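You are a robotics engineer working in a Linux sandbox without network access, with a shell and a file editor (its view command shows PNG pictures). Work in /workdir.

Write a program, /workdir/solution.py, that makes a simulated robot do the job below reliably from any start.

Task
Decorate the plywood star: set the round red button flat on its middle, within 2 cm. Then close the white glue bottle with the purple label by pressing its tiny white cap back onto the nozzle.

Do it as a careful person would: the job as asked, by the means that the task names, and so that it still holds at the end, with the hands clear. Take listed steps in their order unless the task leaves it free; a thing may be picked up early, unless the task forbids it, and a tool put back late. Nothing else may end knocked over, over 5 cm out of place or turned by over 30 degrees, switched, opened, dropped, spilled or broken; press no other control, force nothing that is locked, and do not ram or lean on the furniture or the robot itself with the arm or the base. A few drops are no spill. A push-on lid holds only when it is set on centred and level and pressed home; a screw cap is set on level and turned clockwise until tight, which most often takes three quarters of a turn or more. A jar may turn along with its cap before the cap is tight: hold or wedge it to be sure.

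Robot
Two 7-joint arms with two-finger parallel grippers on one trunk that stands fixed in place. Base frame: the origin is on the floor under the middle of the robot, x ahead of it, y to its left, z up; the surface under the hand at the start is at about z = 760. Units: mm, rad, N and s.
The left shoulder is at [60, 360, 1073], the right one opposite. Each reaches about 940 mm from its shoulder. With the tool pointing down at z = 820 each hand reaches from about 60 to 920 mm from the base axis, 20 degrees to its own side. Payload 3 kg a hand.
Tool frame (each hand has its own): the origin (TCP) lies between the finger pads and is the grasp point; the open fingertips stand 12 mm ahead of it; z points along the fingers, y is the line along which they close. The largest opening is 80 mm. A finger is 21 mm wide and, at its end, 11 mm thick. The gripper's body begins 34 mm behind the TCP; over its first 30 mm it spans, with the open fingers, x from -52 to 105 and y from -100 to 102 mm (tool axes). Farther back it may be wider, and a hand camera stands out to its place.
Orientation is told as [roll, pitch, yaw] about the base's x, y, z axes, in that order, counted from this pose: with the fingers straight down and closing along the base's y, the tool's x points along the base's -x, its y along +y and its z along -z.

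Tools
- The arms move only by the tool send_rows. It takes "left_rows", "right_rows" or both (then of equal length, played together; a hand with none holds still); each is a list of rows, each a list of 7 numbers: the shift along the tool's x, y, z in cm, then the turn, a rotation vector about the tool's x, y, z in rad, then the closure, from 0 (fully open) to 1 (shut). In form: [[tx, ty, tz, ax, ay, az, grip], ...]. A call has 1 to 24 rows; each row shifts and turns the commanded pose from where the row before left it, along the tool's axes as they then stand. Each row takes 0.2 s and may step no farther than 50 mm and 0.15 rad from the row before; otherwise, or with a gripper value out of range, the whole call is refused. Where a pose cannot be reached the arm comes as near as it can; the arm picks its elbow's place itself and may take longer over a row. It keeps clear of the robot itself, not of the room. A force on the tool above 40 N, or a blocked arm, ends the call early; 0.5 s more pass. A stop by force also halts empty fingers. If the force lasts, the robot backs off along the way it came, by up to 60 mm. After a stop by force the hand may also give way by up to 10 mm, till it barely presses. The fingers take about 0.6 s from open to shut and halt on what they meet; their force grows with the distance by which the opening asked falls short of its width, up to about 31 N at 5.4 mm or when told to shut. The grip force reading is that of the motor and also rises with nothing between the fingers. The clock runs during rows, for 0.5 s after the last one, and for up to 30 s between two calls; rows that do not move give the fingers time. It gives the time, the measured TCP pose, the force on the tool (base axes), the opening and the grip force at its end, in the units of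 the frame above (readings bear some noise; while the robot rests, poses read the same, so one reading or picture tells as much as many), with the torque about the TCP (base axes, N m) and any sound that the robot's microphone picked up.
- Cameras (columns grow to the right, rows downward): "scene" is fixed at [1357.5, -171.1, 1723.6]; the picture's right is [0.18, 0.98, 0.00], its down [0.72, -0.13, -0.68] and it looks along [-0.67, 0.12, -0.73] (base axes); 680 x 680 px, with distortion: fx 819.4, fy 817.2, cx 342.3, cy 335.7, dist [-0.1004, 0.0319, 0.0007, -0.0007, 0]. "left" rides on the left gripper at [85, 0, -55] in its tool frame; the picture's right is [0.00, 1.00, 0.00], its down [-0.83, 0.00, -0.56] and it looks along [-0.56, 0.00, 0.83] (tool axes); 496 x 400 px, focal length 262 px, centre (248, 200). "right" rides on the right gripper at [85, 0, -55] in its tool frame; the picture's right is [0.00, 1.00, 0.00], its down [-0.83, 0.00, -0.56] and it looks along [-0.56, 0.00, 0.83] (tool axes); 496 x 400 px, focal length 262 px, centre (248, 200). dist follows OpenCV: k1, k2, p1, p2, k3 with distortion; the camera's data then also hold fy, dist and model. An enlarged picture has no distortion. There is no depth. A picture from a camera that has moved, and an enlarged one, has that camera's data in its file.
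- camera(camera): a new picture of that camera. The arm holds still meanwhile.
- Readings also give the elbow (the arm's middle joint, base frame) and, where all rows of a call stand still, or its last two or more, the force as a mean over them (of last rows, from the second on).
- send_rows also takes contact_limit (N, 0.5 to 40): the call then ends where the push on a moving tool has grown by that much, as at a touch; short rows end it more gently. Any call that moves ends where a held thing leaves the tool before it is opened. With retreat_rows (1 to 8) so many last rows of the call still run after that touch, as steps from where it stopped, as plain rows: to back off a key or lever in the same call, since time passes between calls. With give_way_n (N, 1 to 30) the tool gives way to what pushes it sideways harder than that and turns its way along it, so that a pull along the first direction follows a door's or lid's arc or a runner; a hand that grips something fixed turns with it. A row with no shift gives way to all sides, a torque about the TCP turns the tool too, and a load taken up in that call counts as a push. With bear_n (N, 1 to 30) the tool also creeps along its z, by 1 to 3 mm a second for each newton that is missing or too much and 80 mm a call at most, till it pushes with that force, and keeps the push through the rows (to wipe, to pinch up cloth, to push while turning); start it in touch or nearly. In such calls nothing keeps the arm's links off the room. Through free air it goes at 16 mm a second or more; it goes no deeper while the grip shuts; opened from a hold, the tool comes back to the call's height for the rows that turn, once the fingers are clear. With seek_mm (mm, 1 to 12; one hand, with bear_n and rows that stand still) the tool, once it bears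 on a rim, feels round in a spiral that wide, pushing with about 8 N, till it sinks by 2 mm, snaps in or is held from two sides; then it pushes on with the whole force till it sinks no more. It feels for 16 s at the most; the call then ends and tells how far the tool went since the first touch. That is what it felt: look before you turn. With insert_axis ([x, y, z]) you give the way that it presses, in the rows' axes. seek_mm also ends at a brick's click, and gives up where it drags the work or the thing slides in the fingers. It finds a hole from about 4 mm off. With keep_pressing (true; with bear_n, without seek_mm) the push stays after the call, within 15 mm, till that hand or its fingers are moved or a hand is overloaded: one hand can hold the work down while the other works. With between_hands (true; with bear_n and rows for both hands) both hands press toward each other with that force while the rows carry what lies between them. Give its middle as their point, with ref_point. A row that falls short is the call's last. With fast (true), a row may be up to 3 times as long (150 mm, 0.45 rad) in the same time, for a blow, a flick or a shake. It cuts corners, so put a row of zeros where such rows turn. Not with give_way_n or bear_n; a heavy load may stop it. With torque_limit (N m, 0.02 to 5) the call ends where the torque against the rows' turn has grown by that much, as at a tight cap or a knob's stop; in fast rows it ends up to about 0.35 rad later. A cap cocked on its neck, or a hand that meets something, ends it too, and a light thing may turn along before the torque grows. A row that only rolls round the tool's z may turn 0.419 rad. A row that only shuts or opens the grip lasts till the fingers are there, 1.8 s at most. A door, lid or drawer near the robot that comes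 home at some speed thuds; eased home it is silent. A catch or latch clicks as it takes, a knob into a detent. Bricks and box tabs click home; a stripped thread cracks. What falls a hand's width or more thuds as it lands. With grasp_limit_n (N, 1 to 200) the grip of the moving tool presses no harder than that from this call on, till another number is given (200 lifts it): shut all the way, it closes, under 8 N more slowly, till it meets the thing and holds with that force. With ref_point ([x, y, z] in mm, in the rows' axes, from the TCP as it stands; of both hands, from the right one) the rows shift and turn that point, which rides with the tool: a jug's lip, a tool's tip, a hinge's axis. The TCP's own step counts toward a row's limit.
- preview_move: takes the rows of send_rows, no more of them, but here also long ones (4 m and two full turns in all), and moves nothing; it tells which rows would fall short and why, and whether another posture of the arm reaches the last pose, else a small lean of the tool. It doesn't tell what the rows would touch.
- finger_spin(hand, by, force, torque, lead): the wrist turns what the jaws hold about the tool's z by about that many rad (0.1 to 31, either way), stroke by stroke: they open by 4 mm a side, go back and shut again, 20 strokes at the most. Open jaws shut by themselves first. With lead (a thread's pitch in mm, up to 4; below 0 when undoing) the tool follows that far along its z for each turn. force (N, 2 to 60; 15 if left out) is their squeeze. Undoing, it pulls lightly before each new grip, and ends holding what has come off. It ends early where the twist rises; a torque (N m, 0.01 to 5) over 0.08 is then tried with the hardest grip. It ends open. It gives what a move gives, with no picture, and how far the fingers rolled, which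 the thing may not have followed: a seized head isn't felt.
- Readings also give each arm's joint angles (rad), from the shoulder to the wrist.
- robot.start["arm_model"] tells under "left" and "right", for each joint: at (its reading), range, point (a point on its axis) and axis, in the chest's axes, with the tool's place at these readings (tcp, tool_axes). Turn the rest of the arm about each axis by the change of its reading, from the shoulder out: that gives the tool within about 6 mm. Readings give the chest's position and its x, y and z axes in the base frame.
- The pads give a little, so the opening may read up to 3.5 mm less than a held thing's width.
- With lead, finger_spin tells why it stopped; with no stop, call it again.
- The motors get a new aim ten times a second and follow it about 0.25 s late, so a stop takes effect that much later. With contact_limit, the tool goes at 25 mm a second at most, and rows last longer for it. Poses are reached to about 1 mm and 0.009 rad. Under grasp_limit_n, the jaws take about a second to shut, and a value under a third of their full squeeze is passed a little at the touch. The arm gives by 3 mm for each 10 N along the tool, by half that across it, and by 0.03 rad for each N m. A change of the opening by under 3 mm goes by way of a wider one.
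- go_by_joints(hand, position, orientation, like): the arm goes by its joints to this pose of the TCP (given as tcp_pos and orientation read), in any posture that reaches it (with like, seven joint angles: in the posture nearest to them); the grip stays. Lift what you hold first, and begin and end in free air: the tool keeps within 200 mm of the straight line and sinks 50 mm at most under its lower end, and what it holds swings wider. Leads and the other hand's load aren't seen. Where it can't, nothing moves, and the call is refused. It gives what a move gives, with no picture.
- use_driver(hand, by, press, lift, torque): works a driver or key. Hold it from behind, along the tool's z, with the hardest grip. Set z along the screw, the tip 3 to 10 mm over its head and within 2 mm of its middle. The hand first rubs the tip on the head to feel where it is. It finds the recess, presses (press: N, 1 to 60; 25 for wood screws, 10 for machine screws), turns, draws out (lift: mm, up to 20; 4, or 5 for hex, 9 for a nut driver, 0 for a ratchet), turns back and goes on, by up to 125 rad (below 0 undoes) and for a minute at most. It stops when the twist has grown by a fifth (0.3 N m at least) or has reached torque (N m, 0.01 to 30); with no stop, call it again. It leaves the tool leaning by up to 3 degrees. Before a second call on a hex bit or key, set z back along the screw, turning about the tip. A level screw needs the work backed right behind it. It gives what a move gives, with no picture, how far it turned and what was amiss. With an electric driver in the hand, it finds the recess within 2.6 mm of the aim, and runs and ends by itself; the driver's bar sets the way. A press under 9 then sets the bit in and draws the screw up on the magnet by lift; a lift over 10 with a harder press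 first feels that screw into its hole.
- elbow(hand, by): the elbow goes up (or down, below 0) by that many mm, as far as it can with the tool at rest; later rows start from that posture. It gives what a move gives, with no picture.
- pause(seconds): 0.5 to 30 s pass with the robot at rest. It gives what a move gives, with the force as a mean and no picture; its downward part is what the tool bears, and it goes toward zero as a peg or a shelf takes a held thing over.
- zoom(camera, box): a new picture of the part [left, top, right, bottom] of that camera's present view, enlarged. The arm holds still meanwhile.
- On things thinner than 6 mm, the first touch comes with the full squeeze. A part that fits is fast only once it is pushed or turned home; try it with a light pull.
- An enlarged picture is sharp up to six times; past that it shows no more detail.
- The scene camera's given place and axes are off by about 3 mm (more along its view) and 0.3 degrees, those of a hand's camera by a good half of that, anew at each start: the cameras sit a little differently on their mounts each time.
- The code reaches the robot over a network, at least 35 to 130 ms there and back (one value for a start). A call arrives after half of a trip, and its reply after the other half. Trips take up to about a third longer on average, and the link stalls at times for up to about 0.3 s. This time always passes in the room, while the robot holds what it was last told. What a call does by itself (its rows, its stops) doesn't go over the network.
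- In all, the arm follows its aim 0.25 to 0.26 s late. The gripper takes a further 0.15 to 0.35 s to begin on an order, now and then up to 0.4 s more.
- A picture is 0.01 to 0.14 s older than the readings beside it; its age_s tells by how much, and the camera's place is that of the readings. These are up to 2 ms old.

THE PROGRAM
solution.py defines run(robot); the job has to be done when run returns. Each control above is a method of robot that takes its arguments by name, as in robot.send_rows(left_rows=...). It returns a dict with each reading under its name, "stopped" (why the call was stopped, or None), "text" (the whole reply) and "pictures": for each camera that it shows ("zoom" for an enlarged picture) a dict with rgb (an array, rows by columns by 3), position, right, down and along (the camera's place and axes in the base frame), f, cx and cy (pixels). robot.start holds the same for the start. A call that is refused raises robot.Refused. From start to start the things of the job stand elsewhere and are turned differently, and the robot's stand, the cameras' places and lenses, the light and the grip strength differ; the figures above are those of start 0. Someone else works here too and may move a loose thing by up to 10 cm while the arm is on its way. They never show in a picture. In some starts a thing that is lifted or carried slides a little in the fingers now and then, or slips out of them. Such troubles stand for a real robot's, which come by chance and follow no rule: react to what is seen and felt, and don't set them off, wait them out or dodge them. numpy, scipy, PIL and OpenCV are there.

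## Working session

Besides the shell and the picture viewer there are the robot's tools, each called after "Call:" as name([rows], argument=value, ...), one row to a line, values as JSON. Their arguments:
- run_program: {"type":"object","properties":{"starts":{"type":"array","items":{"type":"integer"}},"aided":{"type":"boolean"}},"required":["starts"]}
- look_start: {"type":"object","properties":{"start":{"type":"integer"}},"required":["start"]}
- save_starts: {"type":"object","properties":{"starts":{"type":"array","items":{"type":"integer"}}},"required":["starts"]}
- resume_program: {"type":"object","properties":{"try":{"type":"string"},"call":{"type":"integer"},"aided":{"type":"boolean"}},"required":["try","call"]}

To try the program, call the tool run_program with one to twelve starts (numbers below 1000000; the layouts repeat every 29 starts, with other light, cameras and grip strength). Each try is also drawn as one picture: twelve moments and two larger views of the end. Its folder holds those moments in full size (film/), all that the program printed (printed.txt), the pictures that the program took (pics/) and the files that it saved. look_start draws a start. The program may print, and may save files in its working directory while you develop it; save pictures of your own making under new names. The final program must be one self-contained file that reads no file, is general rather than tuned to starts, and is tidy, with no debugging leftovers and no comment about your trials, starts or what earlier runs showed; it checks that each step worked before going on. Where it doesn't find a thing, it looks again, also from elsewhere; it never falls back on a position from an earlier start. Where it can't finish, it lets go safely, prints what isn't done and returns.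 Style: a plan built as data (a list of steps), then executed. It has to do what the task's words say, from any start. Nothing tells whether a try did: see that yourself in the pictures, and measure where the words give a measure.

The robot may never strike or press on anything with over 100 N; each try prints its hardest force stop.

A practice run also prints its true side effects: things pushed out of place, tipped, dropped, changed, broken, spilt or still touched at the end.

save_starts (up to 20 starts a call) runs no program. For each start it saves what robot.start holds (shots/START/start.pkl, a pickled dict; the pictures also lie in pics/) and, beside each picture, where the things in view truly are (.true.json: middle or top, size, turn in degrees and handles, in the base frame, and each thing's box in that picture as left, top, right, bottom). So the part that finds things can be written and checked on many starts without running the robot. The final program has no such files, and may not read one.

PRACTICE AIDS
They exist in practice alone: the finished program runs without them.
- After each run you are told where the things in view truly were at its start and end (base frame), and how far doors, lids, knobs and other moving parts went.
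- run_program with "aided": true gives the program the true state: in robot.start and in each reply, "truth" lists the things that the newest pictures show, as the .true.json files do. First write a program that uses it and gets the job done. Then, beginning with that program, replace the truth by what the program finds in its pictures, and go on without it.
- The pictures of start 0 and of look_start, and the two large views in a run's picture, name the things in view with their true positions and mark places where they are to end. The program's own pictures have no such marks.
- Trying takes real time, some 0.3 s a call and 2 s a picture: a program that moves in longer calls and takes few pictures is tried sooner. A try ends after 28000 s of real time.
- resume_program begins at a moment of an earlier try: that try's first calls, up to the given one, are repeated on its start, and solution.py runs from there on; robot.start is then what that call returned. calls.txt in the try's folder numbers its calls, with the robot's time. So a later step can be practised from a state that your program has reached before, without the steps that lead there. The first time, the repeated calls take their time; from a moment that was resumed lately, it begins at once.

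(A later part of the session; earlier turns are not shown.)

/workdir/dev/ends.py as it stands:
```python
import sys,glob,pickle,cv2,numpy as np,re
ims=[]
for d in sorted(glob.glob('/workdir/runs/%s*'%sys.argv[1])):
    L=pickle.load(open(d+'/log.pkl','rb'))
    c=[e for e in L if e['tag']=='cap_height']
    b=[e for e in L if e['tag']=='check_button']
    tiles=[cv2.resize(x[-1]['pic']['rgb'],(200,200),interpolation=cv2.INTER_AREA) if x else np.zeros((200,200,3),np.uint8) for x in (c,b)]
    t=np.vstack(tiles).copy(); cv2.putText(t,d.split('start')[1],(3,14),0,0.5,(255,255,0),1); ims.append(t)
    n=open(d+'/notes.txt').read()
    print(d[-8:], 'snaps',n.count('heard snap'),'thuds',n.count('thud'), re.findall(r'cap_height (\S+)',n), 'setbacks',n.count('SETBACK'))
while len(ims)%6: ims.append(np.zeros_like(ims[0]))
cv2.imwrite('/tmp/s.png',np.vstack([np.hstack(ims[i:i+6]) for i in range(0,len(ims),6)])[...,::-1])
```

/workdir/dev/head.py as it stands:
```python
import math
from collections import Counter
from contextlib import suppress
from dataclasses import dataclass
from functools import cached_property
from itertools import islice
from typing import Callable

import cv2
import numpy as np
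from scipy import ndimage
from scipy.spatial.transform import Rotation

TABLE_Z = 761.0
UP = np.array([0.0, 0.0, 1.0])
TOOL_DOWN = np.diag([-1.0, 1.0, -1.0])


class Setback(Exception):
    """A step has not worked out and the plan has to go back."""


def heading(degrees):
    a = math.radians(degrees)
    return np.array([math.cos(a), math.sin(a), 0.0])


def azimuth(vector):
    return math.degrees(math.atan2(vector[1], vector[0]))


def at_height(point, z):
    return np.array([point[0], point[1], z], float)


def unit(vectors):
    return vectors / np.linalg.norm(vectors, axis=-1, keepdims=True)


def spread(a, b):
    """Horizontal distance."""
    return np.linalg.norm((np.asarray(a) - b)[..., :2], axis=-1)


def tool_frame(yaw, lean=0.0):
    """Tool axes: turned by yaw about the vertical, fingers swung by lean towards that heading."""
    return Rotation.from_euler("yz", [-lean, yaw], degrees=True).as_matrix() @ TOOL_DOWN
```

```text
truly, at the start (base frame, mm): button middle [540.0, -229.0, 762.0], turned 157.0 degrees; plywood star middle [728.0, -66.0, 763.0], turned 63.0 degrees; glue bottle middle [719.0, 79.0, 823.0], turned 60.0 degrees; elf right lower leg middle [561.0, 204.0, 763.0], turned to 0.0 degrees (shut 0.0, open 45.0); cutting mat middle [550.0, 200.0, 761.0], turned -90.0 degrees; elf right thigh middle [616.0, 229.0, 763.0], turned to 0.0 degrees (shut 0.0, open 40.0); stud pot lid middle [572.0, -239.0, 764.0], turned -90.0 degrees; stud pot middle [522.0, -184.0, 769.0], turned -90.0 degrees; elf left lower leg middle [530.0, 299.0, 763.0], turned to -0.0 degrees (shut 0.0, open -45.0); elf left thigh middle [595.0, 301.0, 763.0], turned to -0.0 degrees (shut 0.0, open -40.0); white card middle [559.0, 56.0, 762.0]; elf right forearm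 middle [698.0, 192.0, 763.0], turned to 0.0 degrees (shut 0.0, open 80.0); pick-up tool middle [562.0, 40.0, 768.0], turned -20.0 degrees; tweezers leaf middle [558.0, -73.0, 767.0], turned to -0.0 degrees (shut 0.0, open 5.0); gift tag middle [570.0, -335.0, 761.0], turned -84.0 degrees; elf right upper arm middle [731.0, 237.0, 763.0], turned to 0.0 degrees (shut 0.0, open 60.0)
truly, at the end (base frame, mm): button middle [732.0, -68.0, 767.0], turned 137.0 degrees; plywood star middle [728.0, -66.0, 763.0], turned 63.0 degrees; glue bottle middle [721.0, 78.0, 823.0], turned 59.0 degrees; embossing folder middle [584.0, -480.0, 822.0], turned to -0.0 degrees (shut 0.0, open 100.0); press bed middle [595.0, -480.0, 816.0], slid to 0.0 (shut 0.0, open 172.0); ball stylus middle [426.0, 508.0, 767.0], turned -128.0 degrees; press crank middle [680.0, -504.0, 848.0], turned to 0.0 degrees (shut 0.0, open 1080.0); eraser middle [360.0, -590.0, 766.0], turned -20.0 degrees; rhinestone middle [538.0, 594.0, 764.0], turned -10.0 degrees; elf left lower leg middle [530.0, 299.0, 763.0], turned to -0.0 degrees (shut 0.0, open -45.0); gift tag middle [570.0, -335.0, 761.0], turned -84.0 degrees; rhinestone middle [539.0, 618.0, 764.0], turned -50.0 degrees; gem tray middle [520.0, 630.0, 764.0], turned -86.0 degrees; embossing press middle [680.0, -480.0, 818.0], turned -90.0 degrees; elf left thigh middle [595.0, 301.0, 763.0], turned to -0.0 degrees (shut 0.0, open -40.0); elf left forearm middle [654.0, 386.0, 763.0], turned to -0.0 degrees (shut 0.0, open -80.0)
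truly, parts that move: elf right lower leg turns from 0 (shut) to 45 (open) degrees: 0 at the start, 0 to 0 on the way, 0 at the end; elf right thigh turns from 0 (shut) to 40 (open) degrees: 0 at the start, 0 to 0 on the way, 0 at the end; elf left lower leg turns from 0 (shut) to -45 (open) degrees: -0 at the start, -0 to -0 on the way, -0 at the end; elf left thigh turns from 0 (shut) to -40 (open) degrees: -0 at the start, -0 to -0 on the way, -0 at the end; elf right forearm turns from 0 (shut) to 80 (open) degrees: 0 at the start, 0 to 0 on the way, 0 at the end; tweezers leaf turns from 0 (shut) to 5 (open) degrees: -0 at the start, -0 to -0 on the way, -0 at the end; elf right upper arm turns from 0 (shut) to 60 (open) degrees: 0 at the start, 0 to 0 on the way, 0 at the end; postal scale tare button slides from 0 (shut) to 2 (open) mm: -0 at the start, -0 to -0 on the way, -0 at the end
The button lies on the star.
The glue bottle is closed.

start 127: the program ran to its end; ended at 245 s after 150 calls; force stops 0; side effects: none; picture: runs/035_start127/film.png
truly, at the start (base frame, mm): button middle [689.0, -237.0, 762.0], turned -98.0 degrees; plywood star middle [754.0, 25.0, 763.0], turned 156.0 degrees; glue bottle middle [719.0, 129.0, 823.0], turned 60.0 degrees; elf right lower leg middle [561.0, 254.0, 763.0], turned to 0.0 degrees (shut 0.0, open 45.0); elf right thigh middle [616.0, 279.0, 763.0], turned to 0.0 degrees (shut 0.0, open 40.0); cutting mat middle [550.0, 250.0, 761.0], turned -90.0 degrees; elf left thigh middle [595.0, 351.0, 763.0], turned to -0.0 degrees (shut 0.0, open -40.0); elf left lower leg middle [530.0, 349.0, 763.0], turned to -0.0 degrees (shut 0.0, open -45.0); elf right forearm middle [698.0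, 242.0, 763.0], turned to 0.0 degrees (shut 0.0, open 80.0); elf right upper arm middle [731.0, 287.0, 763.0], turned to 0.0 degrees (shut 0.0, open 60.0); white card middle [559.0, 106.0, 762.0]; pick-up tool middle [562.0, 90.0, 768.0], turned -20.0 degrees; elf left forearm middle [654.0, 436.0, 763.0], turned to -0.0 degrees (shut 0.0, open -80.0); stud pot lid middle [572.0, -189.0, 764.0], turned -90.0 degrees; elf left upper arm middle [704.0, 409.0, 763.0], turned to 0.0 degrees (shut 0.0, open -60.0); paper elf middle [752.0, 358.0, 764.0], turned -90.0 degrees
truly, at the end (base frame, mm): button middle [754.0, 27.0, 767.0], turned -54.0 degrees; plywood star middle [754.0, 25.0, 763.0], turned 156.0 degrees; glue bottle middle [718.0, 130.0, 823.0], turned 60.0 degrees; embossing folder middle [584.0, -430.0, 822.0], turned to -0.0 degrees (shut 0.0, open 100.0); press bed middle [595.0, -430.0, 816.0], slid to 0.0 (shut 0.0, open 172.0); ball stylus middle [426.0, 558.0, 767.0], turned -128.0 degrees; eraser middle [360.0, -540.0, 766.0], turned -20.0 degrees; pencil middle [295.0, -430.0, 764.0], turned -82.0 degrees; press crank middle [680.0, -454.0, 848.0], turned to 0.0 degrees (shut 0.0, open 1080.0); elf left lower leg middle [530.0, 349.0, 763.0], turned to -0.0 degrees (shut 0.0, open -45.0); elf left thigh middle [595.0, 351.0, 763.0], turned to -0.0 degrees (shut 0.0, open -40.0); embossing press middle [680.0, -430.0, 818.0], turned -90.0 degrees; gift tag middle [570.0, -285.0, 761.0], turned -84.0 degrees; elf left forearm middle [654.0, 436.0, 763.0], turned to -0.0 degrees (shut 0.0, open -80.0); cutting mat middle [550.0, 250.0, 761.0], turned -90.0 degrees; elf right lower leg middle [561.0, 254.0, 763.0], turned to 0.0 degrees (shut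 0.0, open 45.0)
truly, parts that move: elf right lower leg turns from 0 (shut) to 45 (open) degrees: 0 at the start, 0 to 0 on the way, 0 at the end; elf right thigh turns from 0 (shut) to 40 (open) degrees: 0 at the start, 0 to 0 on the way, 0 at the end; elf left thigh turns from 0 (shut) to -40 (open) degrees: -0 at the start, -0 to -0 on the way, -0 at the end; elf left lower leg turns from 0 (shut) to -45 (open) degrees: -0 at the start, -0 to -0 on the way, -0 at the end; elf right forearm turns from 0 (shut) to 80 (open) degrees: 0 at the start, 0 to 0 on the way, 0 at the end; elf right upper arm turns from 0 (shut) to 60 (open) degrees: 0 at the start, 0 to 0 on the way, 0 at the end; elf left forearm turns from 0 (shut) to -80 (open) degrees: -0 at the start, -0 to -0 on the way, -0 at the end; elf left upper arm turns from 0 (shut) to -60 (open) degrees: 0 at the start, 0 to 0 on the way, 0 at the end
The button lies on the star.
The glue bottle is closed.

start 128: the program ran to its end; ended at 264 s after 151 calls; force stops 0; side effects: none; picture: runs/035_start128/film.png
truly, at the start (base frame, mm): button middle [673.0, -150.0, 762.0], turned -159.0 degrees; plywood star middle [758.0, -11.0, 763.0], turned -50.0 degrees; glue bottle middle [719.0, 129.0, 823.0], turned 60.0 degrees; elf right lower leg middle [561.0, 254.0, 763.0], turned to 0.0 degrees (shut 0.0, open 45.0); cutting mat middle [550.0, 250.0, 761.0], turned -90.0 degrees; elf right thigh middle [616.0, 279.0, 763.0], turned to 0.0 degrees (shut 0.0, open 40.0); elf left thigh middle [595.0, 351.0, 763.0], turned to -0.0 degrees (shut 0.0, open -40.0); elf left lower leg middle [530.0, 349.0, 763.0], turned to -0.0 degrees (shut 0.0, open -45.0); elf right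 forearm middle [698.0, 242.0, 763.0], turned to 0.0 degrees (shut 0.0, open 80.0); stud pot middle [522.0, -134.0, 769.0], turned -90.0 degrees; elf right upper arm middle [731.0, 287.0, 763.0], turned to 0.0 degrees (shut 0.0, open 60.0); white card middle [559.0, 106.0, 762.0]; pick-up tool middle [562.0, 91.0, 768.0], turned -20.0 degrees; stud pot lid middle [572.0, -189.0, 764.0], turned -90.0 degrees; elf left forearm middle [654.0, 436.0, 763.0], turned to -0.0 degrees (shut 0.0, open -80.0); tweezers leaf middle [558.0, -23.0, 767.0], turned to -0.0 degrees (shut 0.0, open 5.0)
truly, at the end (base frame, mm): button middle [755.0, -13.0, 767.0], turned 131.0 degrees; plywood star middle [758.0, -11.0, 763.0], turned -50.0 degrees; glue bottle middle [718.0, 129.0, 823.0], turned 60.0 degrees; embossing folder middle [584.0, -430.0, 822.0], turned to -0.0 degrees (shut 0.0, open 100.0); press bed middle [595.0, -430.0, 816.0], slid to 0.0 (shut 0.0, open 172.0); ball stylus middle [426.0, 558.0, 767.0], turned -128.0 degrees; eraser middle [360.0, -540.0, 766.0], turned -20.0 degrees; pencil middle [295.0, -430.0, 764.0], turned -82.0 degrees; press crank middle [680.0, -453.0, 848.0], turned to 0.0 degrees (shut 0.0, open 1080.0); elf left lower leg middle [530.0, 349.0, 763.0], turned to -0.0 degrees (shut 0.0, open -45.0); elf left thigh middle [595.0, 351.0, 763.0], turned to -0.0 degrees (shut 0.0, open -40.0); embossing press middle [680.0, -430.0, 818.0], turned -90.0 degrees; gift tag middle [570.0, -285.0, 761.0], turned -84.0 degrees; elf left forearm middle [654.0, 436.0, 763.0], turned to -0.0 degrees (shut 0.0, open -80.0); cutting mat middle [550.0, 250.0, 761.0], turned -90.0 degrees; elf right lower leg middle [561.0, 254.0, 763.0], turned to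 0.0 degrees (shut 0.0, open 45.0)
truly, parts that move: elf right lower leg turns from 0 (shut) to 45 (open) degrees: 0 at the start, 0 to 0 on the way, 0 at the end; elf right thigh turns from 0 (shut) to 40 (open) degrees: 0 at the start, 0 to 0 on the way, 0 at the end; elf left thigh turns from 0 (shut) to -40 (open) degrees: -0 at the start, -0 to -0 on the way, -0 at the end; elf left lower leg turns from 0 (shut) to -45 (open) degrees: -0 at the start, -0 to -0 on the way, -0 at the end; elf right forearm turns from 0 (shut) to 80 (open) degrees: 0 at the start, 0 to 0 on the way, 0 at the end; elf right upper arm turns from 0 (shut) to 60 (open) degrees: 0 at the start, 0 to 0 on the way, 0 at the end; elf left forearm turns from 0 (shut) to -80 (open) degrees: -0 at the start, -0 to -0 on the way, -0 at the end; tweezers leaf turns from 0 (shut) to 5 (open) degrees: -0 at the start, -0 to -0 on the way, -0 at the end
The button lies on the star.
The glue bottle is closed.

start 129: the program ran to its end; ended at 240 s after 148 calls; force stops 0; side effects: none; picture: runs/035_start129/film.png
truly, at the start (base frame, mm): button middle [460.0, -251.0, 762.0], turned -170.0 degrees; plywood star middle [722.0, 2.0, 763.0], turned 72.0 degrees; glue bottle middle [719.0, 129.0, 823.0], turned 60.0 degrees; stud pot lid middle [572.0, -189.0, 764.0], turned -90.0 degrees; stud pot middle [522.0, -134.0, 769.0], turned -90.0 degrees; elf right lower leg middle [561.0, 254.0, 763.0], turned to 0.0 degrees (shut 0.0, open 45.0); elf left lower leg middle [530.0, 349.0, 763.0], turned to -0.0 degrees (shut 0.0, open -45.0); cutting mat middle [550.0, 250.0, 761.0], turned -90.0 degrees; gift tag middle [570.0, -285.0, 761.0], turned -84.0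 degrees; elf left thigh middle [595.0, 351.0, 763.0], turned to -0.0 degrees (shut 0.0, open -40.0); postal scale tare button middle [751.0, -255.0, 779.0], slid to -0.0 (shut 0.0, open 2.0); elf right thigh middle [616.0, 279.0, 763.0], turned to 0.0 degrees (shut 0.0, open 40.0); gift tag middle [675.0, -285.0, 761.0], turned -94.0 degrees; tweezers leaf middle [558.0, -23.0, 767.0], turned to -0.0 degrees (shut 0.0, open 5.0); embossing folder middle [584.0, -430.0, 822.0], turned to -0.0 degrees (shut 0.0, open 100.0); press bed middle [595.0, -430.0, 816.0], slid to 0.0 (shut 0.0, open 172.0)
truly, at the end (base frame, mm): button middle [728.0, 0.0, 767.0], turned 80.0 degrees; plywood star middle [722.0, 2.0, 763.0], turned 72.0 degrees; glue bottle middle [719.0, 130.0, 823.0], turned 60.0 degrees; embossing folder middle [584.0, -430.0, 822.0], turned to -0.0 degrees (shut 0.0, open 100.0); press bed middle [595.0, -430.0, 816.0], slid to 0.0 (shut 0.0, open 172.0); eraser middle [360.0, -540.0, 766.0], turned -20.0 degrees; ball stylus middle [426.0, 558.0, 767.0], turned -128.0 degrees; pencil middle [295.0, -430.0, 764.0], turned -82.0 degrees; elf left lower leg middle [530.0, 349.0, 763.0], turned to -0.0 degrees (shut 0.0, open -45.0); press crank middle [680.0, -453.0, 848.0], turned to 0.0 degrees (shut 0.0, open 1080.0); elf left thigh middle [595.0, 351.0, 763.0], turned to -0.0 degrees (shut 0.0, open -40.0); embossing press middle [680.0, -430.0, 818.0], turned -90.0 degrees; gift tag middle [570.0, -285.0, 761.0], turned -84.0 degrees; elf left forearm middle [654.0, 436.0, 763.0], turned to -0.0 degrees (shut 0.0, open -80.0); cutting mat middle [550.0, 250.0, 761.0], turned -90.0 degrees; elf right lower leg middle [561.0, 254.0, 763.0], turned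 to 0.0 degrees (shut 0.0, open 45.0)
truly, parts that move: elf right lower leg turns from 0 (shut) to 45 (open) degrees: 0 at the start, 0 to 0 on the way, 0 at the end; elf left lower leg turns from 0 (shut) to -45 (open) degrees: -0 at the start, -0 to -0 on the way, -0 at the end; elf left thigh turns from 0 (shut) to -40 (open) degrees: -0 at the start, -0 to -0 on the way, -0 at the end; postal scale tare button slides from 0 (shut) to 2 (open) mm: -0 at the start, -0 to -0 on the way, -0 at the end; elf right thigh turns from 0 (shut) to 40 (open) degrees: 0 at the start, 0 to 0 on the way, 0 at the end; tweezers leaf turns from 0 (shut) to 5 (open) degrees: -0 at the start, -0 to -0 on the way, -0 at the end; embossing folder turns from 0 (shut) to 100 (open) degrees: -0 at the start, -0 to -0 on the way, -0 at the end; press bed slides from 0 (shut) to 172 (open) mm: 0 at the start, 0 to 0 on the way, 0 at the end
The button lies on the star.
The glue bottle is closed.

start 130: the program ran to its end; ended at 253 s after 149 calls; force stops 0; side effects: none; picture: runs/035_start130/film.png
truly, at the start (base frame, mm): button middle [634.0, -273.0, 762.0], turned 8.0 degrees; plywood star middle [735.0, -94.0, 763.0], turned -5.0 degrees; glue bottle middle [719.0, 79.0, 823.0], turned 60.0 degrees; stud pot lid middle [572.0, -239.0, 764.0], turned -90.0 degrees; gift tag middle [570.0, -335.0, 761.0], turned -84.0 degrees; embossing folder middle [584.0, -480.0, 822.0], turned to -0.0 degrees (shut 0.0, open 100.0); stud pot middle [522.0, -184.0, 769.0], turned -90.0 degrees; press bed middle [595.0, -480.0, 816.0], slid to 0.0 (shut 0.0, open 172.0); cutting mat middle [550.0, 200.0, 761.0], turned -90.0 degrees; elf right lower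 leg middle [561.0, 204.0, 763.0], turned to 0.0 degrees (shut 0.0, open 45.0); press crank middle [680.0, -503.0, 848.0], turned to 0.0 degrees (shut 0.0, open 1080.0); gift tag middle [675.0, -335.0, 761.0], turned -94.0 degrees; pick-up tool middle [562.0, 41.0, 768.0], turned -20.0 degrees; white card middle [559.0, 56.0, 762.0]; elf right thigh middle [616.0, 229.0, 763.0], turned to 0.0 degrees (shut 0.0, open 40.0); postal scale tare button middle [751.0, -305.0, 779.0], slid to -0.0 (shut 0.0, open 2.0)
truly, at the end (base frame, mm): button middle [734.0, -100.0, 767.0], turned 27.0 degrees; plywood star middle [735.0, -94.0, 763.0], turned -5.0 degrees; glue bottle middle [720.0, 76.0, 823.0], turned 60.0 degrees; embossing folder middle [584.0, -480.0, 822.0], turned to -0.0 degrees (shut 0.0, open 100.0); press bed middle [595.0, -480.0, 816.0], slid to 0.0 (shut 0.0, open 172.0); ball stylus middle [426.0, 508.0, 767.0], turned -128.0 degrees; pencil middle [295.0, -480.0, 764.0], turned -82.0 degrees; eraser middle [360.0, -590.0, 766.0], turned -20.0 degrees; press crank middle [680.0, -503.0, 848.0], turned to 0.0 degrees (shut 0.0, open 1080.0); elf left lower leg middle [530.0, 299.0, 763.0], turned to -0.0 degrees (shut 0.0, open -45.0); gift tag middle [570.0, -335.0, 761.0], turned -84.0 degrees; gem tray middle [520.0, 630.0, 764.0], turned -86.0 degrees; embossing press middle [680.0, -480.0, 818.0], turned -90.0 degrees; elf left thigh middle [595.0, 301.0, 763.0], turned to -0.0 degrees (shut 0.0, open -40.0); elf left forearm middle [654.0, 386.0, 763.0], turned to -0.0 degrees (shut 0.0, open -80.0); stud pot lid middle [572.0, -239.0, 764.0], turned -90.0 degrees
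truly, parts that move: embossing folder turns from 0 (shut) to 100 (open) degrees: -0 at the start, -0 to -0 on the way, -0 at the end; press bed slides from 0 (shut) to 172 (open) mm: 0 at the start, 0 to 0 on the way, 0 at the end; elf right lower leg turns from 0 (shut) to 45 (open) degrees: 0 at the start, 0 to 0 on the way, 0 at the end; press crank turns from 0 (shut) to 1080 (open) degrees: 0 at the start, 0 to 0 on the way, 0 at the end; elf right thigh turns from 0 (shut) to 40 (open) degrees: 0 at the start, 0 to 0 on the way, 0 at the end; postal scale tare button slides from 0 (shut) to 2 (open) mm: -0 at the start, -0 to -0 on the way, -0 at the end; elf left lower leg turns from 0 (shut) to -45 (open) degrees: -0 at the start, -0 to -0 on the way, -0 at the end; elf left thigh turns from 0 (shut) to -40 (open) degrees: -0 at the start, -0 to -0 on the way, -0 at the end
The button lies on the star.
The glue bottle is closed.

start 131: the program ran to its end; ended at 253 s after 160 calls; force stops 0; side effects: none; picture: runs/035_start131/film.png
truly, at the start (base frame, mm): button middle [475.0, -155.0, 762.0], turned -179.0 degrees; plywood star middle [748.0, -68.0, 763.0], turned -134.0 degrees; glue bottle middle [719.0, 79.0, 823.0], turned 60.0 degrees; elf left thigh middle [595.0, 301.0, 763.0], turned to -0.0 degrees (shut 0.0, open -40.0); elf right thigh middle [616.0, 229.0, 763.0], turned to 0.0 degrees (shut 0.0, open 40.0); elf right lower leg middle [561.0, 204.0, 763.0], turned to 0.0 degrees (shut 0.0, open 45.0); elf left lower leg middle [530.0, 299.0, 763.0], turned to -0.0 degrees (shut 0.0, open -45.0); cutting mat middle [550.0, 200.0, 761.0], turned -90.0 degrees; stud pot middle [522.0, -184.0, 769.0],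 turned -90.0 degrees; elf right forearm middle [698.0, 192.0, 763.0], turned to 0.0 degrees (shut 0.0, open 80.0); stud pot lid middle [572.0, -239.0, 764.0], turned -90.0 degrees; elf left forearm middle [654.0, 386.0, 763.0], turned to -0.0 degrees (shut 0.0, open -80.0); elf right upper arm middle [731.0, 237.0, 763.0], turned to 0.0 degrees (shut 0.0, open 60.0); elf left upper arm middle [704.0, 359.0, 763.0], turned to 0.0 degrees (shut 0.0, open -60.0); gift tag middle [570.0, -335.0, 761.0], turned -84.0 degrees; paper elf middle [752.0, 308.0, 764.0], turned -90.0 degrees
truly, at the end (base frame, mm): button middle [745.0, -65.0, 767.0], turned -139.0 degrees; plywood star middle [748.0, -68.0, 763.0], turned -134.0 degrees; glue bottle middle [717.0, 78.0, 823.0], turned 60.0 degrees; embossing folder middle [584.0, -480.0, 822.0], turned to -0.0 degrees (shut 0.0, open 100.0); press bed middle [595.0, -480.0, 816.0], slid to 0.0 (shut 0.0, open 172.0); ball stylus middle [426.0, 508.0, 767.0], turned -128.0 degrees; press crank middle [680.0, -504.0, 848.0], turned to 0.0 degrees (shut 0.0, open 1080.0); eraser middle [360.0, -590.0, 766.0], turned -20.0 degrees; gift tag middle [570.0, -335.0, 761.0], turned -84.0 degrees; elf left lower leg middle [530.0, 299.0, 763.0], turned to -0.0 degrees (shut 0.0, open -45.0); gem tray middle [520.0, 630.0, 764.0], turned -86.0 degrees; embossing press middle [680.0, -480.0, 818.0], turned -90.0 degrees; elf left thigh middle [595.0, 301.0, 763.0], turned to -0.0 degrees (shut 0.0, open -40.0); elf left forearm middle [654.0, 386.0, 763.0], turned to -0.0 degrees (shut 0.0, open -80.0); stud pot lid middle [572.0, -239.0, 764.0], turned -90.0 degrees; gift tag middle [675.0, -335.0, 761.0], turned -94.0 degrees
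truly, parts that move: elf left thigh turns from 0 (shut) to -40 (open) degrees: -0 at the start, -0 to -0 on the way, -0 at the end; elf right thigh turns from 0 (shut) to 40 (open) degrees: 0 at the start, 0 to 0 on the way, 0 at the end; elf right lower leg turns from 0 (shut) to 45 (open) degrees: 0 at the start, 0 to 0 on the way, 0 at the end; elf left lower leg turns from 0 (shut) to -45 (open) degrees: -0 at the start, -0 to -0 on the way, -0 at the end; elf right forearm turns from 0 (shut) to 80 (open) degrees: 0 at the start, 0 to 0 on the way, 0 at the end; elf left forearm turns from 0 (shut) to -80 (open) degrees: -0 at the start, -0 to -0 on the way, -0 at the end; elf right upper arm turns from 0 (shut) to 60 (open) degrees: 0 at the start, 0 to 0 on the way, 0 at the end; elf left upper arm turns from 0 (shut) to -60 (open) degrees: 0 at the start, 0 to 0 on the way, 0 at the end
Could not pick up the button: the button is not where it was.
The button lies on the star.
The glue bottle is closed.
```

```bash
cd /workdir && python3 dev/ends.py 035 && cat dev/build.sh && wc -l dev/*.py
```

```text
start111 snaps 1 thuds 0 ['-1.00'] setbacks 0
start121 snaps 1 thuds 0 ['-1.50'] setbacks 1
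start122 snaps 1 thuds 0 ['-1.50'] setbacks 0
start123 snaps 1 thuds 0 ['0.50', '-0.50'] setbacks 0
start124 snaps 1 thuds 0 ['1.50', '-0.25'] setbacks 0
start125 snaps 2 thuds 0 ['1.50', '0.25'] setbacks 2
start126 snaps 1 thuds 0 ['0.00', '-1.75'] setbacks 0
start127 snaps 1 thuds 0 ['0.00'] setbacks 0
start128 snaps 1 thuds 0 ['-1.25'] setbacks 0
start129 snaps 1 thuds 0 ['0.00'] setbacks 0
start130 snaps 1 thuds 0 ['-0.50'] setbacks 0
start131 snaps 1 thuds 0 ['-1.25'] setbacks 1
#!/bin/bash
# usage: build.sh [extra dev files...]
cd /workdir/dev; cat head.py view.py find.py motion.py job.py "$@" > ../solution.py; python3 -m pyflakes ../solution.py 2>/dev/null; python3 -c "exec(open('../solution.py').read())"; wc -l ../solution.py
     8 dev/bare.py
    68 dev/base.py
    30 dev/bottle_exp.py
    16 dev/capdata.py
    16 dev/data.py
    67 dev/debug.py
    26 dev/drop.py
    12 dev/ends.py
    26 dev/evalbottle.py
    17 dev/evalcap.py
    37 dev/evalheld.py
    28 dev/evalheld2.py
    24 dev/evalmeasure.py
    12 dev/evalnozzle.py
   266 dev/find.py
    85 dev/gather.py
    59 dev/gather2.py
    47 dev/head.py
   768 dev/job.py
    35 dev/kin.py
    19 dev/lib.py
    18 dev/looks.py
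   221 dev/motion.py
    94 dev/motion_old.py
     8 dev/nopush.py
    27 dev/prev.py
    19 dev/prof.py
    19 dev/resume.py
    23 dev/scrape.py
    10 dev/sheet.py
    28 dev/stress.py
   217 dev/view.py
  2350 total
```

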